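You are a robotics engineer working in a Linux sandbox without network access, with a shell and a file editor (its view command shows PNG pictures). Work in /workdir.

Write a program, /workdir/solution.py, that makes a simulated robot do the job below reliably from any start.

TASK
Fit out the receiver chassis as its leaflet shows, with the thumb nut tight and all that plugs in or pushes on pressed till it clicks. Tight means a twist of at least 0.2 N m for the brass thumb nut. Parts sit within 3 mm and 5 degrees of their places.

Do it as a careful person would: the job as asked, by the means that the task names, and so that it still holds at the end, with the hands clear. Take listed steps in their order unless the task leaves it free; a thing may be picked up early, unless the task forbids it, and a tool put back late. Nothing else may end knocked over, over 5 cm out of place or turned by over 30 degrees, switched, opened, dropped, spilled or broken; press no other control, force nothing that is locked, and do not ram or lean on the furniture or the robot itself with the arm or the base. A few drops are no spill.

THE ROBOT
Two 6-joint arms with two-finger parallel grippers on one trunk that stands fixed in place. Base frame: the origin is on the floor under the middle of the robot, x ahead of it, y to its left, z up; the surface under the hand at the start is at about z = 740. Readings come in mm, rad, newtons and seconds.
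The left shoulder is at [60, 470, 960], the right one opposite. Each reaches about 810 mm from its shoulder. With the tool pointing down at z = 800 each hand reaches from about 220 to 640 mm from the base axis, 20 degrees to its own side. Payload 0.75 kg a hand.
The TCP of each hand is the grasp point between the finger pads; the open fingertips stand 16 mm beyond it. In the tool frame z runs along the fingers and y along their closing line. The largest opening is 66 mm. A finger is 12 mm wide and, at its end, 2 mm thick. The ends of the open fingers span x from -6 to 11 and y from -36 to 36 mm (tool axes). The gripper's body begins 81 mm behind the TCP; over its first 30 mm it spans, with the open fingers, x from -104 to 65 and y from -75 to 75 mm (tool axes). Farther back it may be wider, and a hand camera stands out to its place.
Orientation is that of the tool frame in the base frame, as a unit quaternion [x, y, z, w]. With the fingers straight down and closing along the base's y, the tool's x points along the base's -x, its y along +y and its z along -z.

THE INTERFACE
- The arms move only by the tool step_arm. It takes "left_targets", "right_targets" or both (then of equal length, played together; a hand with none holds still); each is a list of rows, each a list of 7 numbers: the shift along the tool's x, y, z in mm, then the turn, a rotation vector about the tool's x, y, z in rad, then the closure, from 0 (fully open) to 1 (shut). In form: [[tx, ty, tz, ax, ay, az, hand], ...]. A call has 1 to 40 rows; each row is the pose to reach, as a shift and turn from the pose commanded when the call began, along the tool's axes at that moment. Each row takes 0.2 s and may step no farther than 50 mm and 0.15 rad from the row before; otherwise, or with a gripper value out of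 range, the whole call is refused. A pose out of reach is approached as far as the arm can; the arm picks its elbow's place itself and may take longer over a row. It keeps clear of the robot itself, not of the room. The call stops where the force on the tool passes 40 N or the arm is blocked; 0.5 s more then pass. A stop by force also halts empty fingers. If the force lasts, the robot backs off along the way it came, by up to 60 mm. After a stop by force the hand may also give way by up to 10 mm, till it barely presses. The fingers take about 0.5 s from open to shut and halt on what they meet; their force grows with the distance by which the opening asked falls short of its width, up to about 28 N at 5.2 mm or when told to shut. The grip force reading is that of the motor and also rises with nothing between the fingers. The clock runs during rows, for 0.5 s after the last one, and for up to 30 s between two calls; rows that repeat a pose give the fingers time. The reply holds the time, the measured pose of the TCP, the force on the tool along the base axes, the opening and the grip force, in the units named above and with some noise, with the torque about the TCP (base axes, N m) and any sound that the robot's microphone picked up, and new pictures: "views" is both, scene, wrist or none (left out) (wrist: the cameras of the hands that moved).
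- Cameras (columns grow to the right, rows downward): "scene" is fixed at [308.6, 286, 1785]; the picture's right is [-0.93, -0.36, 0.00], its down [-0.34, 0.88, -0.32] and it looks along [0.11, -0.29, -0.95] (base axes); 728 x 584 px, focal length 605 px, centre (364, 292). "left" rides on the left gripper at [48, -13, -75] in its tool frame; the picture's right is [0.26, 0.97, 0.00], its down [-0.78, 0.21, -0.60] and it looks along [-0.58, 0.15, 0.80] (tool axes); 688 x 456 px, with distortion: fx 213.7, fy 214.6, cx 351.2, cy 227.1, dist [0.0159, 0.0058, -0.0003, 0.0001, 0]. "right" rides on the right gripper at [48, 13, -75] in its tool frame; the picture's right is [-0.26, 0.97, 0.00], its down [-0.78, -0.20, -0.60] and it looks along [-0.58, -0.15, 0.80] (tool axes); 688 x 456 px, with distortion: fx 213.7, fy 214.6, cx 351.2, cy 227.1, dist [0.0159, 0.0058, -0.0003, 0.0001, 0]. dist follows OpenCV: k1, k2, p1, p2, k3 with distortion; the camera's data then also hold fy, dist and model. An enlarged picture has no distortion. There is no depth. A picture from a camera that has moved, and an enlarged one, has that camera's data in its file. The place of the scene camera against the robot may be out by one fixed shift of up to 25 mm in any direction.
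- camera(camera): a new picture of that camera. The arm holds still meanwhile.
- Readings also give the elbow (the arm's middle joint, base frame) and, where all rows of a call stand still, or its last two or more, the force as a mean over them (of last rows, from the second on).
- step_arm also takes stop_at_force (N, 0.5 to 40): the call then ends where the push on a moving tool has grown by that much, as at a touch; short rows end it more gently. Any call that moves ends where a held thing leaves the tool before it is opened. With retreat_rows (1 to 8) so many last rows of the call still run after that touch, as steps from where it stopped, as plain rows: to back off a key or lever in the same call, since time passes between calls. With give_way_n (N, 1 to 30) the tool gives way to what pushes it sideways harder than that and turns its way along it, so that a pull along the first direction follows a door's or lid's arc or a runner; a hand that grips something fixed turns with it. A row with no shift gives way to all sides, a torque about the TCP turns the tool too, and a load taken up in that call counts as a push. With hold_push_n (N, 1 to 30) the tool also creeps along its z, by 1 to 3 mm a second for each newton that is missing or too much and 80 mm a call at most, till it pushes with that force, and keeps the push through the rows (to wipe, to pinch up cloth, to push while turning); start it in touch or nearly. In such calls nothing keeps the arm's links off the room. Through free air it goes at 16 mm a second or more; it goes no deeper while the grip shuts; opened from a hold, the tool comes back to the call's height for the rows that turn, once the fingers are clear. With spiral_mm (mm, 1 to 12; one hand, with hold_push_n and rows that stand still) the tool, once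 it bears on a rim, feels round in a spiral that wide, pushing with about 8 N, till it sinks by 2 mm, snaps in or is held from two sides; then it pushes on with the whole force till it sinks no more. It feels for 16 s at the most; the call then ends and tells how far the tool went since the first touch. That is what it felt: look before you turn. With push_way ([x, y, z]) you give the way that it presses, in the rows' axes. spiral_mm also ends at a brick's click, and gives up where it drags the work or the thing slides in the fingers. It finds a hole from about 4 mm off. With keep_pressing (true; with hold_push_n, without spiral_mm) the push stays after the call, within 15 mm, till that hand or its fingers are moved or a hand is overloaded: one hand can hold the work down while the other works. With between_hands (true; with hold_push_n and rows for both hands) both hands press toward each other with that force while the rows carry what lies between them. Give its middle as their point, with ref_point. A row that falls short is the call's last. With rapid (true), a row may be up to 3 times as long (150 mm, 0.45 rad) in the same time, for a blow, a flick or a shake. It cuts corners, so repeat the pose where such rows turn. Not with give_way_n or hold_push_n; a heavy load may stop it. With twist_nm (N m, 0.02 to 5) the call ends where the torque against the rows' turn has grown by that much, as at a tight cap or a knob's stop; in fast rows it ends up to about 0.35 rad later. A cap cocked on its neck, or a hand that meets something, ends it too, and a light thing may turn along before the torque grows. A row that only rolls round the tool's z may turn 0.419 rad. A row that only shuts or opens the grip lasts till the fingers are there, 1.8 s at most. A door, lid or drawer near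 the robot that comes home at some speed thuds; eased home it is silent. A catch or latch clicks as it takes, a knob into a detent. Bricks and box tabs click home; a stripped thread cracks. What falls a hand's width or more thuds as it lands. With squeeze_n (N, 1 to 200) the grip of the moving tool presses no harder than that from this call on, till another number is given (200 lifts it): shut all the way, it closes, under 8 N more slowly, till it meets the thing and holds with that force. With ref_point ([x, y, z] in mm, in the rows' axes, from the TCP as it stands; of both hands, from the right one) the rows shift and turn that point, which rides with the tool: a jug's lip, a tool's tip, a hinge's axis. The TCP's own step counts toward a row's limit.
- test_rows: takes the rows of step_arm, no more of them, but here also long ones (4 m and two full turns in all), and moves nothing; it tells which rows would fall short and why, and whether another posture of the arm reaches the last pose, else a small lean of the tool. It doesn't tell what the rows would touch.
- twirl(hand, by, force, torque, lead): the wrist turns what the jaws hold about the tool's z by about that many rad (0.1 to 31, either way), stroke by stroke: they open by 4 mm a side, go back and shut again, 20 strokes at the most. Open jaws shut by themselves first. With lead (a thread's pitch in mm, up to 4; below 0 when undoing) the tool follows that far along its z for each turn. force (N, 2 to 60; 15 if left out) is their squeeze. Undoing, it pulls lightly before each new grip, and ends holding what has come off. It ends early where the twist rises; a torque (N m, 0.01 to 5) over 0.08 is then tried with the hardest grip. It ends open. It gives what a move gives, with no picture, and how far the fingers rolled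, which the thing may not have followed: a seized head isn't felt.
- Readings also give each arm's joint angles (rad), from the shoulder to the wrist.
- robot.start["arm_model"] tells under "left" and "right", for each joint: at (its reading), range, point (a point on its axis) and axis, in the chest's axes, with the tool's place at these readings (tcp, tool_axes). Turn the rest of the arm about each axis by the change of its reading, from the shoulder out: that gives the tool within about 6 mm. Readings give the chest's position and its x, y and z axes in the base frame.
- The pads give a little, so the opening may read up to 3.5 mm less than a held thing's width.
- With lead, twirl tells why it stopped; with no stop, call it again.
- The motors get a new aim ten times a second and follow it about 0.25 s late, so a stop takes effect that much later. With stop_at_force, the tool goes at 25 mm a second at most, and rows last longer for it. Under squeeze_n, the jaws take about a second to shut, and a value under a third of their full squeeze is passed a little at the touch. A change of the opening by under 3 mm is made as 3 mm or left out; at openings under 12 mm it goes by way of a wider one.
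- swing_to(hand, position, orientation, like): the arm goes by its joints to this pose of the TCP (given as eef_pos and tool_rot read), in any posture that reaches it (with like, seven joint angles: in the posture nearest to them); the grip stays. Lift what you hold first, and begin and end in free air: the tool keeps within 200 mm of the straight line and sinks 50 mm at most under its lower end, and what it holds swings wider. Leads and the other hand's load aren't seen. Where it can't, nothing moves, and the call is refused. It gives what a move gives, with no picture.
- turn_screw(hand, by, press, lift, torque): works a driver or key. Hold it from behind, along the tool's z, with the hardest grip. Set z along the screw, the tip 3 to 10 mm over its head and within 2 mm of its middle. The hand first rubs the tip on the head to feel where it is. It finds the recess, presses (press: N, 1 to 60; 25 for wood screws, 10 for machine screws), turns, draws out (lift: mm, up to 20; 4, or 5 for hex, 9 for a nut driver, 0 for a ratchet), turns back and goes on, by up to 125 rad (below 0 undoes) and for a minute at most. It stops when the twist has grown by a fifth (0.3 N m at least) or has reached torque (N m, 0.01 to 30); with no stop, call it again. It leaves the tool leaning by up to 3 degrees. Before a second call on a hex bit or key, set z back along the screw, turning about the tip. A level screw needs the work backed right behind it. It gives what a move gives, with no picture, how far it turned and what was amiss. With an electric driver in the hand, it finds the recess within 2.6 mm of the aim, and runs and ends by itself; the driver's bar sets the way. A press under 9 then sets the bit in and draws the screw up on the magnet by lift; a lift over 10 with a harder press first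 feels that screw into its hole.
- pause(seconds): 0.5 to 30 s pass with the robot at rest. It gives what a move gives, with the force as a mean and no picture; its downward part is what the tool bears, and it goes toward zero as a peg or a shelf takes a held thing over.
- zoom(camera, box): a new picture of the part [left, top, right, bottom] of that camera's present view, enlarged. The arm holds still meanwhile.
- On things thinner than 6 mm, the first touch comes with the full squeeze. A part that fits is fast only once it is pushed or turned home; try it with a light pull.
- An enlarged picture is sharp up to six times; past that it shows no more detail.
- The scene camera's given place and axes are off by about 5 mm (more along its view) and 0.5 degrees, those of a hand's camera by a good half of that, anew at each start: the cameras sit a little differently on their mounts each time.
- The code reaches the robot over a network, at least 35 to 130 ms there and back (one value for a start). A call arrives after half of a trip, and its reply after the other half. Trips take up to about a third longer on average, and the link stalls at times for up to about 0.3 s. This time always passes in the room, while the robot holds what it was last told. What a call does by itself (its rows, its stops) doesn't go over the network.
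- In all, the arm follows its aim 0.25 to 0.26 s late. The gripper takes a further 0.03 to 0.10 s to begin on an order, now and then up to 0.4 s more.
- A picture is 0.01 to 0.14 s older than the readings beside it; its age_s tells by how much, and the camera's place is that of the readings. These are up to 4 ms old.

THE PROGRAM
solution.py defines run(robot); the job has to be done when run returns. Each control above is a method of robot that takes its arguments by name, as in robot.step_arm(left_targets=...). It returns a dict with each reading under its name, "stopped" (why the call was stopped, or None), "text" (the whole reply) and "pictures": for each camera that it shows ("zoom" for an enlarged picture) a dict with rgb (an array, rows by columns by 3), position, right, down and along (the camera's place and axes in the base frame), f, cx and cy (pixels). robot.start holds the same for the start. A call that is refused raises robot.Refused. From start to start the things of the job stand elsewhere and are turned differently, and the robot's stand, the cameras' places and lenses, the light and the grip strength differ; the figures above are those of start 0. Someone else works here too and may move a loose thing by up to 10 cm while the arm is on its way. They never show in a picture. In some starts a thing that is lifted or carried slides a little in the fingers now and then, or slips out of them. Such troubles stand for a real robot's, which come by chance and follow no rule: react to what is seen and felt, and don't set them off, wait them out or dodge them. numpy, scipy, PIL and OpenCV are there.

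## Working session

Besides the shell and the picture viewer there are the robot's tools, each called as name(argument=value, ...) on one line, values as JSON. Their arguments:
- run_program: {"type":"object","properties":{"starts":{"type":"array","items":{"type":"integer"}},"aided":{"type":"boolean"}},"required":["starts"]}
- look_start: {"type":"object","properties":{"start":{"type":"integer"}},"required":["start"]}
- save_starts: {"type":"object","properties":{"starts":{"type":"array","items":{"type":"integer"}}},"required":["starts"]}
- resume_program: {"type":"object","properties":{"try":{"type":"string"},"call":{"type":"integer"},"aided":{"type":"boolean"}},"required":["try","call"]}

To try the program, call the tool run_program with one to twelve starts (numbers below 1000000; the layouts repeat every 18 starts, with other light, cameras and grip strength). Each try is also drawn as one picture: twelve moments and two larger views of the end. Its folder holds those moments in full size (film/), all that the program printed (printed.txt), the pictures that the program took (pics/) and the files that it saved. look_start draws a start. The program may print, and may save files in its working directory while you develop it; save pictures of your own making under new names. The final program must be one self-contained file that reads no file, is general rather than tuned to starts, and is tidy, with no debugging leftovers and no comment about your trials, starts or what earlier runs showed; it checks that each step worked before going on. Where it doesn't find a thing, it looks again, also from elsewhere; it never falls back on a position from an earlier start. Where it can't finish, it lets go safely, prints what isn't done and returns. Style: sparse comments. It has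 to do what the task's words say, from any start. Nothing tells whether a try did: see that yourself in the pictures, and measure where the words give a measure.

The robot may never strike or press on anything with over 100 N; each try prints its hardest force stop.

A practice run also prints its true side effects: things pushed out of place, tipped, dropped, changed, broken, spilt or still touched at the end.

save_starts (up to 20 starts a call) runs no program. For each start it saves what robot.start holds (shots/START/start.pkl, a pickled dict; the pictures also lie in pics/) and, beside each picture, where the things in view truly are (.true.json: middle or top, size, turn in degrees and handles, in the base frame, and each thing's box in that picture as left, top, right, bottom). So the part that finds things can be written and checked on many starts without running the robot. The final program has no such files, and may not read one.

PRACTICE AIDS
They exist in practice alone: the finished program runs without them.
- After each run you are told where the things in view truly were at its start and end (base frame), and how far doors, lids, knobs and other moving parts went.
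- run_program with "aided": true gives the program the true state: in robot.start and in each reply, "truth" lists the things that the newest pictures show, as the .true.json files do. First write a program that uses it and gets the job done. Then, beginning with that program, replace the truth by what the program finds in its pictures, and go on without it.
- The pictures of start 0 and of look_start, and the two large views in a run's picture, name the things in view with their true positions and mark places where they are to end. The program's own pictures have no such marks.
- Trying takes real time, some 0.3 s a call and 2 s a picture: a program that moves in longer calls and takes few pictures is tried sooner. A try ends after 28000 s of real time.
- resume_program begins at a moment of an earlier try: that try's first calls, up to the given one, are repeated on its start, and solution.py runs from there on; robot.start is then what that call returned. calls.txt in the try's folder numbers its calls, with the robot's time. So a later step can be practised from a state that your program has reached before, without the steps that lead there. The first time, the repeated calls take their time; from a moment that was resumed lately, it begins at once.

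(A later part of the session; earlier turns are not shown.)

```bash
cd /workdir; ls; ls src dev runs; wc -l src/*.py
```

```text
dev
pics
runs
shots
solution.py
src
start0
dev:
base.py
build.sh
bundle.py
c1.py
c2.py
c3.py
c4.py
c5.py
c6.py
cal0.pkl
cal0.py
cal1.pkl
cal2.pkl
e1.py
e2.py
e3.py
e4.py
e5.py
g1.py
g2.py
g3.py
k1.py
k2.py
k3.py
mfit.py
mont.py
scene0.pkl
scene1.pkl
scene10.pkl
scene11.pkl
scene12.pkl
scene13.pkl
scene14.pkl
scene15.pkl
scene16.pkl
scene17.pkl
scene2.pkl
scene3.pkl
scene4.pkl
scene5.pkl
scene6.pkl
scene7.pkl
scene8.pkl
scene9.pkl
sol.py
t_all.sh
t_scene.py
tl.py
x.sh
xb.py

runs:
002_start0
003_start2
004_start0
005_start0
005_start13
005_start2
005_start8
006_start1
006_start3
006_start4
006_start5
006_start6
006_start7
006_start9
007_start10
007_start11
007_start12
007_start14
007_start15
007_start16
007_start17
008_start0
009_start0
010_start0
011_start0
012_start0
012_start1
012_start2

src:
a_head.py
b_shapes.py
c_models.py
d_fit.py
e_find.py
f_chain.py
g_hand.py
h_arm.py
   53 src/a_head.py
  115 src/b_shapes.py
   98 src/c_models.py
  193 src/d_fit.py
  144 src/e_find.py
   60 src/f_chain.py
   93 src/g_hand.py
  172 src/h_arm.py
  928 total
```

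```bash
cd /workdir; cat src/a_head.py src/b_shapes.py src/c_models.py
```

```text
"""Fits out the receiver chassis as its leaflet shows."""
import cv2
import numpy as np
from scipy.linalg import block_diag
from scipy.spatial import ConvexHull
from scipy.spatial.transform import Rotation

UP = np.array([0.0, 0.0, 1.0])
TABLE = 740.0


def turn(vector):
    return Rotation.from_rotvec(vector).as_matrix()


def turn_of(matrix):
    return Rotation.from_matrix(matrix).as_rotvec()


def unit(v):
    return v / np.maximum(np.linalg.norm(v, axis=-1, keepdims=True), 1e-9)


def norm(v):
    return float(np.linalg.norm(v))


def pose(position=(0, 0, 0), axes=None):
    T = np.eye(4)
    T[:3, 3] = position
    if axes is not None:
        T[:3, :3] = axes
    return T


def inverse(T):
    return pose(-T[:3, :3].T @ T[:3, 3], T[:3, :3].T)


def apply(T, points):
    return np.asarray(points, float) @ T[:3, :3].T + T[:3, 3]


def nudged(T, twist):
    """T shifted by twist[:3] and turned about its own origin by twist[3:]."""
    return pose(T[:3, 3] + twist[:3], turn(twist[3:]) @ T[:3, :3])


def gap(A, B):
    """The twist that takes B to A."""
    return np.r_[A[:3, 3] - B[:3, 3], turn_of(A[:3, :3] @ B[:3, :3].T)]


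# ---------------------------------------------------------------- shapes

GREY = (128, 128, 128)


def shaded(colour, upward):
    return np.asarray(colour, float) * (0.72 + 0.28 * np.clip(upward, -0.5, 1))[..., None]


class Round:
    """A solid of revolution. Rows are (radius, height, colour of the band that ends there)."""

    def __init__(self, *rows):
        self.r = np.array([row[0] for row in rows], float)
        self.z = np.array([row[1] for row in rows], float)
        self.colour = np.array([row[2] for row in rows[1:]], float)
        self.height, self.radius = self.z.max(), self.r.max()
        self.middle = np.array([0, 0, (self.height + self.z.min()) / 2])
        self.reach = np.hypot(self.radius, self.height - self.middle[2]) + 0.1

    def hit(self, eye, rays):
        dr, dz = np.diff(self.r), np.diff(self.z)
        flat = np.abs(dz) < 1e-6
        slope = dr / np.where(flat, 1, dz)
        dx, dy, dh = rays[:, :1], rays[:, 1:2], rays[:, 2:]
        r_eye = self.r[:-1] + slope * (eye[2] - self.z[:-1])
        a = dx * dx + dy * dy - (slope * dh) ** 2
        b = eye[0] * dx + eye[1] * dy - r_eye * slope * dh
        c = eye[0] ** 2 + eye[1] ** 2 - r_eye ** 2
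        with np.errstate(all="ignore"):
            t = (-b - np.sign(dz) * np.sqrt(b * b - a * c)) / a
            share = (eye[2] + t * dh - self.z[:-1]) / dz
            tf = (self.z[:-1][flat] - eye[2]) / dh
            t[:, flat] = tf
            share[:, flat] = (np.hypot(eye[0] + tf * dx, eye[1] + tf * dy) - self.r[:-1][flat]) / dr[flat]
            t = np.where((share >= 0) & (share <= 1) & (t > 0), t, np.inf)
        band = t.argmin(1)
        return t[np.arange(len(t)), band], shaded(self.colour, -dr / np.hypot(dr, dz))[band]

    def edges(self, eye, spacing):
        """Points and tangents along the rims and the outline, and the profile place of each."""
        points, tangents, places = [], [], []
        for i, (r, z) in enumerate(zip(self.r, self.z)):
            n = int(np.clip(2 * np.pi * r / spacing, 8, 72)) if r else 0
            a = (np.arange(n) + 0.37 * i) * 2 * np.pi / max(n, 1)
            points.append(np.c_[r * np.cos(a), r * np.sin(a), np.full(n, z)])
            tangents.append(np.c_[-np.sin(a), np.cos(a), np.zeros(n)])
            places.append(np.full(n, float(i)))
        far, side = np.hypot(eye[0], eye[1]), np.arctan2(eye[1], eye[0])
        for i, (dr, dz) in enumerate(zip(np.diff(self.r), np.diff(self.z))):
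            r_eye = self.r[i] + dr / dz * (eye[2] - self.z[i]) if dz > 1.5 else np.inf
            if abs(r_eye) >= far:
                continue
            n = int(np.clip(dz / spacing, 1, 20))
            s = (np.arange(n) + 0.5) / n
            for a in side + np.arccos(r_eye / far) * np.array([-1, 1]):
                r = self.r[i] + s * dr
                points.append(np.c_[r * np.cos(a), r * np.sin(a), self.z[i] + s * dz])
                tangents.append(np.tile(unit(np.array([dr * np.cos(a), dr * np.sin(a), dz])), (n, 1)))
                places.append(i + s)
        return np.vstack(points), np.vstack(tangents), np.concatenate(places)


class Block:
    """A convex solid round its corners. It hides things; its own edges aren't used."""

    def __init__(self, corners, colour):
        self.corners, self.colour = np.array(corners, float), colour
        self.planes = np.unique(ConvexHull(self.corners).equations.round(6), axis=0)
        self.middle = (self.corners.min(0) + self.corners.max(0)) / 2
        self.reach = np.linalg.norm(self.corners - self.middle, axis=1).max()

    def hit(self, eye, rays):
        rate = rays @ self.planes[:, :3].T
        t = -(self.planes[:, :3] @ eye + self.planes[:, 3]) / np.where(rate == 0, 1e-12, rate)
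        enter = np.where(rate < 0, t, -np.inf)
        first, last = enter.max(1), np.where(rate >= 0, t, np.inf).min(1)
        colours = shaded(self.colour, self.planes[:, 2])[enter.argmax(1)]
        return np.where((first < last) & (first > 0), first, np.inf), colours


def box(x, y, z):
    return [(a, b, c) for a in x for b in y for c in z]


class Body:
    """A shape at a place. Its doubt holds the spreads of its shift (mm) and its lean (rad)."""

    def __init__(self, kind, shape, place, doubt=None):
        self.kind, self.shape, self.place, self.doubt = kind, shape, place, doubt

    @property
    def foot(self):
        return self.place[:3, 3]


def cast(eye, rays, bodies):
    """Depth, colour and body number of what each ray meets first."""
    depth = np.full(len(rays), 1e4)
    colour = np.tile(np.array(GREY, float), (len(rays), 1))
    owner = np.full(len(rays), -1)
    for number, body in enumerate(bodies):
        to_middle = apply(body.place, body.shape.middle) - eye
        along = rays @ to_middle
        near = np.flatnonzero((to_middle @ to_middle - along ** 2 < body.shape.reach ** 2)
                              & (along > -body.shape.reach) & (along - body.shape.reach < depth))
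        if len(near):
            axes = body.place[:3, :3]
            t, c = body.shape.hit((eye - body.foot) @ axes, rays[near] @ axes)
            first = t < depth[near]
            near = near[first]
            depth[near], colour[near], owner[near] = t[first], c[first], number
    return depth, colour, owner


# ---------------------------------------------------------------- the kit

BLACK, BROWN, CREAM, STEEL = (52, 49, 47), (72, 48, 36), (225, 214, 190), (145, 145, 143)
RED, YELLOW, GREEN, BLUE = (170, 52, 40), (232, 176, 38), (60, 122, 70), (55, 80, 150)
COPPER, BRASS, WIRE = (140, 68, 26), (128, 88, 22), (105, 42, 12)
MIRROR, MICA, SHEEN, DECK_GREY = (72, 68, 62), (152, 152, 150), (130, 114, 97), (135, 128, 120)

DECK = 44.0
SOCKETS = {
    "long": (-64, 130, (127, 38, 30)), "medium": (-64, 82, (162, 124, 26)), "short": (-64, 34, (41, 89, 51)),
    "ECH3": (0, 74, (100, 33, 28)), "IF1": (0, 22, (141, 81, 47)), "EF1": (0, -30, None),
    "IF2": (0, -82, (141, 81, 47)), "EF2": (0, -134, None),
    "volts": (64, 44, (178, 166, 147)), "EL3": (64, -14, (40, 37, 38)), "32uF": (64, -72, (39, 58, 114)),
    "AZ1": (64, -130, (149, 120, 55)),
}
SHAFTS = {"volume": (-65.3, -24), "tone": (-65.3, -76), "tuning": (-65.3, -130.2)}
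POST = (60.1, 110.0)


def socket_shape(ring):
    start = [(20.4, 0, ring), (17, 0, ring)] if ring else [(17, 0, BROWN)]
    return Round(*start, (17, 12.6, BROWN), (15, 13, BROWN), (13.5, 11.5, BROWN), (13.5, 1, (55, 30, 16)),
                 (11.5, 1, (40, 24, 14)), (0, 1, ring or (50, 32, 22)))


def chassis_bodies(place):
    """The bare chassis; place is the middle of its deck."""
    x, y = 97.5, 160.0
    post = Round((27, 0, BLACK), (27, 0.7, BLACK), (9, 0.7, (39, 36, 34)), (9, 20, CREAM), (6.5, 24, CREAM),
                 (3, 24, CREAM), (3, 52, (205, 190, 170)), (2, 53, SHEEN), (0, 53, SHEEN))
    shaft = Round((5.8, 0, BRASS), (5.8, 3.3, BRASS), (3, 3.3, BRASS), (3, 13.3, SHEEN), (2.2, 14, SHEEN), (0, 14, SHEEN))
    bodies = [Body("deck", Block(box((-x, x), (-y, y), (-40, -0.05)), DECK_GREY), place),
              Body("vanes", Block(box((-23.5, 16.5), (101, 154), (0, 31)), (110, 108, 108)), place),
              Body("post", post, place @ pose((*POST, 0)))]
    bodies += [Body(name, socket_shape(s[2]), place @ pose((*s[:2], 0))) for name, s in SOCKETS.items()]
    return bodies + [Body(name, shaft, place @ pose((*s, 0))) for name, s in SHAFTS.items()]


def plug_foot(colour):
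    return [(0, 0, colour), (12, 0, colour), (13, 1, colour), (13, 12, colour), (15, 12, colour), (15, 20.8, colour)]


def coil(colour):
    return Round(*plug_foot(colour), (13.4, 22.4, colour), (12.3, 22.4, colour), (12.4, 26, colour), (12.4, 41, COPPER),
                 (12, 41, colour), (12, 56.8, colour), (11, 58, colour), (4, 58, colour), (0, 58, BLACK))


def can(colour, radius, height):
    return Round(*plug_foot(BLACK), (radius, 21, BLACK), (radius, height - 3.3, colour), (radius - 3, height, colour),
                 (5, height, colour), (0, height, SHEEN))


def bulb(belly, middle, neck, height, colour):
    return [(13, 22.6, BLACK), (belly - 1.7, middle - 13, colour), (belly, middle, colour), (belly - 0.8, middle + 8, colour),
            (11.4, neck, colour), (11.1, height - 9, MIRROR), (9.6, height - 4.5, MIRROR), (6, height - 1.3, MIRROR), (0, height, MIRROR)]


def clear_tube(height):
    """What shows of a clear tube: its foot and the works inside the glass."""
    return Round(*plug_foot(BLACK), (13.2, 22.6, BLACK), (7, 22.6, MIRROR), (7, 28.8, STEEL), (10.3, 28.8, MICA), (10.3, 29.3, MICA),
                 (7, 29.3, MICA), (7, height - 18.3, STEEL), (10.3, height - 18.3, MICA), (10.3, height - 17.8, MICA),
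                 (0, height - 17.8, MICA), (0, height - 7.2, STEEL), (10.7, height - 7.2, STEEL), (7.8, height - 2.4, (122, 115, 110)),
                 (0, height - 2.4, SHEEN))


def knob(colour, radius):
    return Round((0, 0, colour), (radius, 0, colour), (radius, 2.4, colour), (radius - 2, 3, colour), (radius - 2.2, 15.5, colour),
                 (radius - 3.5, 17.5, colour), (radius - 5.1, 17.8, colour), (0, 18, (138, 96, 28)))


SHAPES = {
    "transformer": Round((11, 0, WIRE), (25, 0, WIRE), (28, 3, WIRE), (28, 7, WIRE), (28, 21, (215, 195, 105)), (28, 24, WIRE),
                         (25.5, 27.5, WIRE), (13, 28, WIRE), (10.8, 26.6, WIRE), (10.8, 0, (45, 22, 10))),
    "plate": Round((3.5, 0, STEEL), (21.9, 0, STEEL), (21.9, 2.1, STEEL), (9, 2.1, (126, 116, 105)), (9, 12, (175, 175, 170)),
                   (4.5, 12, (127, 116, 103)), (3.5, 11, SHEEN), (3.5, 0, (55, 52, 46))),
    "nut": Round((3.3, 0, BRASS), (8, 0, BRASS), (8, 5, BRASS), (12.2, 5, BRASS), (12.2, 14.3, BRASS), (11.3, 15, BRASS),
                 (3.3, 15, (114, 74, 13)), (3.3, 0, (55, 36, 11))),
    "black knob": knob((46, 44, 42), 12), "brown knob": knob((68, 44, 34), 18),
    "voltage plug": Round(*plug_foot(CREAM), (13.4, 22.4, CREAM), (12.7, 22.4, CREAM), (12.7, 35.2, CREAM), (11.7, 36, CREAM), (0, 36, CREAM)),
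    "red coil": coil(RED), "yellow coil": coil(YELLOW), "green coil": coil(GREEN),
    "copper can": can((130, 64, 26), 17, 70), "capacitor": can(BLUE, 16, 76),
    "short tube": clear_tube(76), "tall tube": clear_tube(104),
    "screen": Round((18, 0, STEEL), (19.7, 0, STEEL), (18.6, 7, (112, 114, 117)), (18.5, 80, STEEL), (17, 82.5, STEEL),
                    (9, 82.7, (172, 146, 120)), (9, 40, (85, 80, 75)), (0, 40, (70, 66, 62))),
    "red tube": Round(*plug_foot(BLACK), *bulb(16.4, 48, 69, 84, (123, 40, 30))),
    "yellow tube": Round(*plug_foot(BLACK), *bulb(17.6, 54, 78, 92, (139, 111, 47))),
}
STEPS = [
    [("transformer", "post")], [("plate", "post")], [("nut", "post")],
    [("black knob", "volume"), ("black knob", "tone"), ("brown knob", "tuning")],
    [("voltage plug", "volts"), ("green coil", "short"), ("yellow coil", "medium"), ("red coil", "long")],
    [("capacitor", "32uF"), ("copper can", "IF2"), ("copper can", "IF1")],
    [("short tube", "EF1"), ("short tube", "EF2")],
    [("screen", "EF1"), ("screen", "EF2")],
    [("tall tube", "EL3"), ("yellow tube", "AZ1"), ("red tube", "ECH3")],
]
```

```bash
cd /workdir; cat src/d_fit.py src/e_find.py
```

```text
# ---------------------------------------------------------------- fitting shapes to pictures

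class View:
    """A picture with its lens. Camera axes are right, down and along."""

    def __init__(self, picture):
        self.rgb = cv2.GaussianBlur(np.asarray(picture["rgb"], np.float32), (0, 0), 0.7)
        self.f = np.array([picture["f"], picture.get("fy") or picture["f"]], float)
        self.dist = np.zeros(5) if picture.get("dist") is None else np.asarray(picture["dist"], float)
        self.centre = np.array([picture["cx"], picture["cy"]], float) - (0 if self.dist.any() else 0.5)
        self.size = np.array(self.rgb.shape[1::-1])
        u, _, v = np.linalg.svd(np.column_stack([picture["right"], picture["down"], picture["along"]]))
        self.given = pose(picture["position"], u @ v)
        self.hidden = np.zeros(self.rgb.shape[:2], np.uint8)

    def pixels(self, points):
        xy = points[..., :2] / np.maximum(points[..., 2:], 1e-3)
        x, y = xy[..., 0], xy[..., 1]
        k1, k2, p1, p2, k3 = self.dist
        r2 = np.minimum(x * x + y * y, 5.0)
        bent = xy * (1 + r2 * (k1 + r2 * (k2 + r2 * k3)))[..., None]
        bent += np.stack([2 * p1 * x * y + p2 * (r2 + 2 * x * x), p1 * (r2 + 2 * y * y) + 2 * p2 * x * y], -1)
        return bent * self.f + self.centre

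    def rays(self, pixels):
        ray = np.concatenate([(pixels - self.centre) / self.f, np.ones(pixels.shape[:-1] + (1,))], -1)
        for _ in range(8 if self.dist.any() else 0):
            ray[..., :2] += 0.8 * (pixels - self.pixels(ray)) / self.f
        return unit(ray)

    def slopes(self, points):
        """How the pixels change with the points: (n, 2, 3)."""
        return np.stack([self.pixels(points + d) - self.pixels(points - d) for d in 0.05 * np.eye(3)], -1) / 0.1

    def shows(self, points, margin=3):
        pixels = self.pixels(points)
        inside = (points[..., 2] > 15) & ((pixels > margin) & (pixels < self.size - 1 - margin)).all(-1)
        pixels = np.clip(pixels, 0, self.size - 1).astype(int)
        return inside & ((self.hidden[pixels[..., 1], pixels[..., 0]] == 0) | (margin < 0))

    def sample(self, pixels):
        grid = pixels.reshape(len(pixels), -1, 2).astype(np.float32)
        values = cv2.remap(self.rgb, grid, None, cv2.INTER_LINEAR, borderMode=cv2.BORDER_REPLICATE)
        return values.reshape(pixels.shape[:-1] + (3,))


class Outline:
    """The edges of the chosen bodies that a view should show, with the change of colour across each."""

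    def __init__(self, view, camera, bodies, chosen, spacing=5.0):
        eye, to_camera = camera[:3, 3], inverse(camera)
        parts = [[np.zeros((0, 3))], [np.zeros((0, 3))], [np.zeros(0)], [np.zeros(0, int)]]
        for number in chosen:
            body = bodies[number]
            if not isinstance(body.shape, Round):
                continue
            middle = apply(to_camera @ body.place, body.shape.middle)
            span = body.shape.reach / max(middle[2], 1) * view.f[0] * 2
            if middle[2] < -body.shape.reach or (middle[2] > body.shape.reach and not view.shows(middle, -span)):
                continue
            local, tangent, place = body.shape.edges(apply(inverse(body.place), eye), spacing * norm(middle) / view.f[0])
            for store, values in zip(parts, (local, tangent @ body.place[:3, :3].T, place, np.full(len(local), number))):
                store.append(values)
        local, tangent, place, owner = (np.concatenate(p) for p in parts)
        self.view, self.local, self.profile, self.owner = view, local, place, owner
        points = apply(to_camera, self.world(bodies))
        keep = np.flatnonzero(view.shows(points))
        points, slopes = points[keep], view.slopes(points[keep])
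        way = unit(np.einsum("nij,nj->ni", slopes, tangent[keep] @ camera[:3, :3]))
        normal = np.c_[-way[:, 1], way[:, 0]]
        across = np.einsum("nij,nj->ni", np.linalg.pinv(slopes), normal)

        def look(index, offset):
            both = np.vstack([points[index] + offset * across[index], points[index] - offset * across[index]])
            return [v.reshape(2, len(index), *v.shape[1:]) for v in cast(eye, unit(both) @ camera[:3, :3].T, bodies)]

        seen = np.arange(len(keep))
        seen = seen[look(seen, 0.1)[0].max(0) > np.linalg.norm(points, axis=1) - 0.3]
        depth, colour, hit = look(seen, 1.3)
        step = colour[0] - colour[1]
        strong = np.linalg.norm(step, axis=1) > 28
        distance = np.linalg.norm(points[seen], axis=1)
        brink = (hit[0] != hit[1]) & (hit == owner[keep[seen]]).any(0)
        good = (strong | brink) & (depth.min(0) > distance - 8)
        self.step = np.where(strong[:, None], unit(step), 0)[good]
        self.normal = normal[seen[good]]
        keep = keep[seen[good]]
        self.local, self.profile, self.owner = local[keep], place[keep], owner[keep]

    def world(self, bodies):
        places = np.array([body.place for body in bodies])[self.owner]
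        return np.einsum("nij,nj->ni", places[:, :3, :3], self.local) + places[:, :3, 3]

    def strength(self, pixels, offsets):
        """How much the picture looks like each edge, at these offsets along its normal."""
        along = np.c_[self.normal[:, 1], -self.normal[:, 0]][:, None]
        grid = pixels[:, None] + offsets[None, :, None] * self.normal[:, None]
        half = 0.8 * self.normal[:, None]
        change = sum(self.view.sample(grid + k * along + half) - self.view.sample(grid + k * along - half)
                     for k in (-1.5, 0, 1.5)) / 3
        size = np.linalg.norm(change, axis=-1)
        match = np.einsum("nsc,nc->ns", change, self.step)
        return np.where(self.step.any(1)[:, None], 1.6 * match - 0.6 * size, 0.7 * size)

    def measure(self, pixels, reach):
        """Offset to the likeliest edge within reach, and the trust in it."""
        pitch = max(0.5, reach / 16)
        offsets = np.arange(-reach - pitch, reach + 1.5 * pitch, pitch)
        s = self.strength(pixels, offsets)
        peak = (s[:, 1:-1] >= s[:, :-2]) & (s[:, 1:-1] > s[:, 2:]) & (s[:, 1:-1] > 3)
        worth = np.where(peak, s[:, 1:-1] / (np.abs(s[:, 1:-1]) + 12), 0)
        best = (worth * np.exp(-1.0 * (offsets[1:-1] / reach) ** 2)).argmax(1)
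        rows = np.arange(len(s))
        a, b, c = s[rows, best], s[rows, best + 1], s[rows, best + 2]
        fine = np.clip(0.5 * (a - c) / np.minimum(a - 2 * b + c, -1e-6), -0.5, 0.5)
        return offsets[best + 1] + fine * pitch, worth[rows, best]


def lean_axes(body):
    """The twists that a body's five freedoms stand for: three shifts and two leans."""
    B = np.zeros((6, 5))
    B[:3, :3], B[3:, 3:] = body.place[:3, :3], body.place[:3, :2]
    return B


class Fit:
    """Moves the camera and the bodies in doubt till their edges lie on those of the views."""

    def __init__(self, views, camera, spread, bodies, chosen, reaches, start=None, carried=None):
        self.camera, self.bodies = camera, bodies
        loose = [n for n in chosen if bodies[n].doubt is not None]
        slot = {n: slice(6 + 5 * i, 11 + 5 * i) for i, n in enumerate(loose)}
        first = {n: bodies[n].place for n in loose}
        bases = {n: lean_axes(bodies[n]) for n in loose}
        prior = block_diag(np.linalg.inv(spread), *[np.diag(np.asarray(bodies[n].doubt, float) ** -2) for n in loose])
        state = np.zeros(len(prior))
        if start is not None:
            state[:6] = gap(start, camera)

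        def place():
            self.camera = nudged(camera, state[:6])
            for n in loose:
                moved = nudged(first[n], bases[n] @ state[slot[n]])
                bodies[n].place = self.camera @ inverse(camera) @ moved if n == carried else moved

        place()
        for reach in reaches:
            outlines = [Outline(view, self.camera, bodies, chosen) for view in views]
            for _ in range(2):
                rows = [self.rows(o, reach, slot, bases, len(state), carried) for o in outlines]
                J, miss, trust, owner = (np.concatenate(r) for r in zip(*rows))
                share = 1 / (1 + np.bincount(owner, trust, len(bodies)) / 25)[owner]
                step = np.zeros(len(state))
                for _ in range(5):
                    weight = trust * share / (1 + ((miss - J @ step) / max(reach / 3, 0.7)) ** 2) ** 2 / max(reach / 4, 0.6) ** 2
                    self.information = J.T @ (J * weight[:, None]) + prior
                    step = np.linalg.solve(self.information, J.T @ (weight * miss) - prior @ state)
                state += step
                place()
        agree = np.minimum(trust / 0.5, 1) * np.exp(-0.5 * ((miss - J @ step) / 0.9) ** 2)
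        self.count = np.bincount(owner, minlength=len(bodies))
        self.support = np.bincount(owner, agree, len(bodies)) / np.maximum(self.count, 1)
        self.overall = agree.mean() if len(agree) else 0.0
        covariance = np.linalg.inv(self.information)
        self.spread = covariance[:6, :6]
        self.body_spread = {n: np.sqrt(np.diag(covariance)[slot[n]]) for n in loose}

    def rows(self, outline, reach, slot, bases, size, carried):
        J = np.zeros((len(outline.owner), size))
        if not len(J):
            return J, np.zeros(0), np.zeros(0), outline.owner
        world = outline.world(self.bodies)
        points = apply(inverse(self.camera), world)
        miss, trust = outline.measure(outline.view.pixels(points), reach)
        pull = np.einsum("ni,nij->nj", outline.normal, outline.view.slopes(points)) @ self.camera[:3, :3].T
        J[:, :6] = -np.c_[pull, np.cross(world - self.camera[:3, 3], pull)] * (outline.owner != carried)[:, None]
        for n in slot:
            own = outline.owner == n
            J[own, slot[n]] = np.c_[pull[own], np.cross(world[own] - self.bodies[n].foot, pull[own])] @ bases[n]
        return J, miss, trust, outline.owner


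def spreads(shift, turn_by):
    return np.diag(np.r_[np.broadcast_to(shift, 3), np.broadcast_to(turn_by, 3)] ** 2.0)


FIXED = spreads(1e-3, 1e-6)


def standing(doubt):
    return np.array([doubt, doubt, 1e-2, 1e-4, 1e-4])


# ---------------------------------------------------------------- searching a picture

def tints(rgb):
    """Brightness and hue, scaled so that a distance of one is a plain difference."""
    log = np.log(np.asarray(rgb, np.float32) + 14)
    chroma = np.stack([log[..., 0] - log[..., 1], (log[..., 0] + log[..., 1]) / 2 - log[..., 2]], -1)
    chroma /= 0.13 + 0.22 * np.linalg.norm(chroma, axis=-1, keepdims=True)
    return np.concatenate([log.mean(-1, keepdims=True) / 0.42, chroma], -1).astype(np.float32)


def alike(a, b):
    d = a - b
    return np.exp(-0.5 * np.einsum("...c,...c->...", d, d))


def ridge_maps(rgb):
    """For eight directions, how near each pixel is to an edge that faces that way."""
    log = cv2.GaussianBlur(np.log(rgb + 14).astype(np.float32), (0, 0), 0.8)
    dx, dy = cv2.Sobel(log, -1, 1, 0, scale=0.125), cv2.Sobel(log, -1, 0, 1, scale=0.125)
    xx, yy, xy = (dx * dx).sum(-1), (dy * dy).sum(-1), (dx * dy).sum(-1)
    size, angle = np.sqrt(xx + yy), 0.5 * np.arctan2(2 * xy, xx - yy)
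    strength = size ** 2 / (size ** 2 + 0.035 ** 2)
    maps = [strength * np.clip(np.cos(2 * (angle - k * np.pi / 8)) * 3 - 2, 0, 1) for k in range(8)]
    return np.vstack([cv2.GaussianBlur(cv2.dilate(m.astype(np.float32), np.ones((3, 3))), (0, 0), 1.0) for m in maps])


class Search:
    """Scores places for a set of bodies by the colours that they would show there."""

    def __init__(self, view, camera, table_points):
        self.view, self.camera = view, camera
        points = apply(inverse(camera), table_points)
        table = np.median(view.sample(view.pixels(points[view.shows(points)])[None]), axis=(0, 1))
        self.tints = tints(cv2.GaussianBlur(view.rgb, (0, 0), 1.0) * (128 / table))
        self.table = tints(GREY)
        self.ridges = ridge_maps(view.rgb * (128 / table))

    def pattern(self, bodies, pitch, most):
        """Points on and round the bodies, the tint of each, and which of them lie on the bodies."""
        eye, main = self.camera[:3, 3], bodies[0]
        middle = apply(main.place, main.shape.middle)
        way = unit(middle - eye)
        right = unit(np.cross(way, [1.0, 0.1, 0.2]))
        steps = np.arange(-main.shape.reach - 8, main.shape.reach + 8, pitch)
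        plane = (middle + steps[:, None, None] * right + steps[None, :, None] * np.cross(way, right)).reshape(-1, 3)
        rays = unit(plane - eye)
        depth, colour, owner = cast(eye, rays, bodies)
        inside = (owner >= 0).reshape(len(steps), -1).astype(np.uint8)
        away = cv2.distanceTransform(1 - inside, cv2.DIST_L2, 3).ravel() * pitch
        _, band = np.unique(np.round(colour / 12), axis=0, return_inverse=True)
        groups = [np.flatnonzero((band.ravel() == b) & (owner >= 0)) for b in np.unique(band)]
        groups = [g[np.linspace(0, len(g) - 1, min(most, (len(g) + 1) // 2)).astype(int)] for g in groups if len(g)]
        ring = np.flatnonzero((away > 3) & (away < 6.5))
        picks = np.concatenate(groups + [ring[np.linspace(0, len(ring) - 1, 18).astype(int)]])
        points = np.where(owner[:, None] >= 0, eye + rays * depth[:, None], plane)
        return points[picks], tints(colour[picks]), owner[picks] >= 0

    def scores(self, pattern, shifts):
        points, wanted, inside = pattern
        local = apply(inverse(self.camera), points)[None] + (shifts @ self.camera[:3, :3])[:, None]
        pixels = self.view.pixels(local.astype(np.float32)).astype(np.float32)
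        seen = cv2.remap(self.tints, pixels, None, cv2.INTER_LINEAR, borderValue=tuple(map(float, self.table)))
        own, table = alike(seen, wanted), alike(seen, self.table)
        distinct = 1 - alike(wanted[inside], self.table)
        gain = ((own - table)[:, inside] @ distinct) / (distinct @ distinct)
        return gain * (0.5 + 0.5 * own[:, inside].mean(1)) * (0.6 + 0.4 * table[:, ~inside].mean(1))

    def edge_scores(self, body, shifts, most):
        outline = Outline(self.view, self.camera, [body], [0])
        if len(outline.owner) < 8:
            return np.zeros(len(shifts))
        picks = np.linspace(0, len(outline.owner) - 1, min(most, len(outline.owner))).astype(int)
        local = apply(inverse(self.camera), outline.world([body])[picks])[None] + (shifts @ self.camera[:3, :3])[:, None]
        pixels = np.clip(self.view.pixels(local), 0, self.view.size - 1).round().astype(int)
        way = np.round(np.arctan2(outline.normal[picks, 1], outline.normal[picks, 0]) * 8 / np.pi).astype(int) % 8
        return self.ridges[pixels[..., 1] + way * self.view.size[1], pixels[..., 0]].mean(1)

    def chassis(self):
        best = (-np.inf, None)
        middle = np.array([550.0, 0, TABLE + DECK])
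        place = pose(middle)
        for span, pitch, angles in (((150, 260), 6, np.arange(-30, 31, 3)), ((7, 7), 1.5, np.arange(-2.5, 2.6, 0.5))):
            shifts = grid((-span[0], span[0]), (-span[1], span[1]), pitch)
            points, wanted, inside = self.pattern(chassis_bodies(place), 3, 10)
            best = (-np.inf, None)
            for angle in np.radians(angles):
                turned = nudged(place, np.r_[0, 0, 0, angle * UP])
                score = self.scores((apply(turned @ inverse(place), points), wanted, inside), shifts)
                if score.max() > best[0]:
                    best = (score.max(), nudged(turned, np.r_[shifts[score.argmax()], 0, 0, 0]))
            place = best[1]
        return place

    def candidates(self, kind, places, count):
        """The best places on the table for a standing part, with their scores."""
        score = np.zeros(len(places))
        cells = np.floor(places[:, :2] / 110) @ [1, 1000]
        for cell in np.unique(cells):
            own = np.flatnonzero(cells == cell)
            middle = places[own].mean(0)
            body, shifts = Body(kind, SHAPES[kind], pose(middle)), places[own] - middle
            score[own] = self.scores(self.pattern([body], 2.0, 7), shifts) + self.edge_scores(body, shifts, 50)
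        found = []
        for _ in range(count):
            best = score.argmax()
            if score[best] <= 0.02:
                break
            body, shifts = Body(kind, SHAPES[kind], pose(places[best])), grid((-4, 4), (-4, 4), 0.8)
            colour = self.scores(self.pattern([body], 1.5, 20), shifts)
            fine = (colour + self.edge_scores(body, shifts, 200)).argmax()
            found.append((colour[fine], places[best] + shifts[fine]))
            score[np.linalg.norm(places - places[best], axis=1) < 14] = 0
        return found


def grid(x, y, pitch, z=0.0):
    X, Y = np.meshgrid(np.arange(x[0], x[1] + 0.01, pitch), np.arange(y[0], y[1] + 0.01, pitch))
    return np.c_[X.ravel(), Y.ravel(), np.full(X.size, z)]


def table_places(chassis, pitch):
    """Where a loose part may stand: round the chassis, not under it."""
    local = grid((-290, 290), (-420, 440), pitch, -DECK)
    return apply(chassis, local[(np.abs(local[:, 0]) > 105) | (np.abs(local[:, 1]) > 168)])


def find_parts(search, wanted, known, places):
    """The wanted kinds of part among the places, as bodies; known are the bodies already accounted for."""
    offers = []
    for kind in sorted(set(wanted)):
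        for colour, foot in search.candidates(kind, places, 4 + 2 * wanted.count(kind)):
            body = Body(kind, SHAPES[kind], pose(foot), standing(3))
            fit = Fit([search.view], search.camera, FIXED, known + [body], [len(known)], (5, 2.5))
            offers.append((fit.support[-1] * min(1, fit.count[-1] / 40) + 0.6 * colour, fit.support[-1], colour, body))
    found, wanted = [], list(wanted)
    for worth, edges, colour, body in sorted(offers, key=lambda offer: -offer[0]):
        taken = [b for b in known + found if b.kind in SHAPES]
        if body.kind in wanted and all(norm(b.foot - body.foot) > 22 for b in taken):
            body.worth = (worth, edges, colour)
            found.append(body)
            wanted.remove(body.kind)
    return found, offers
```

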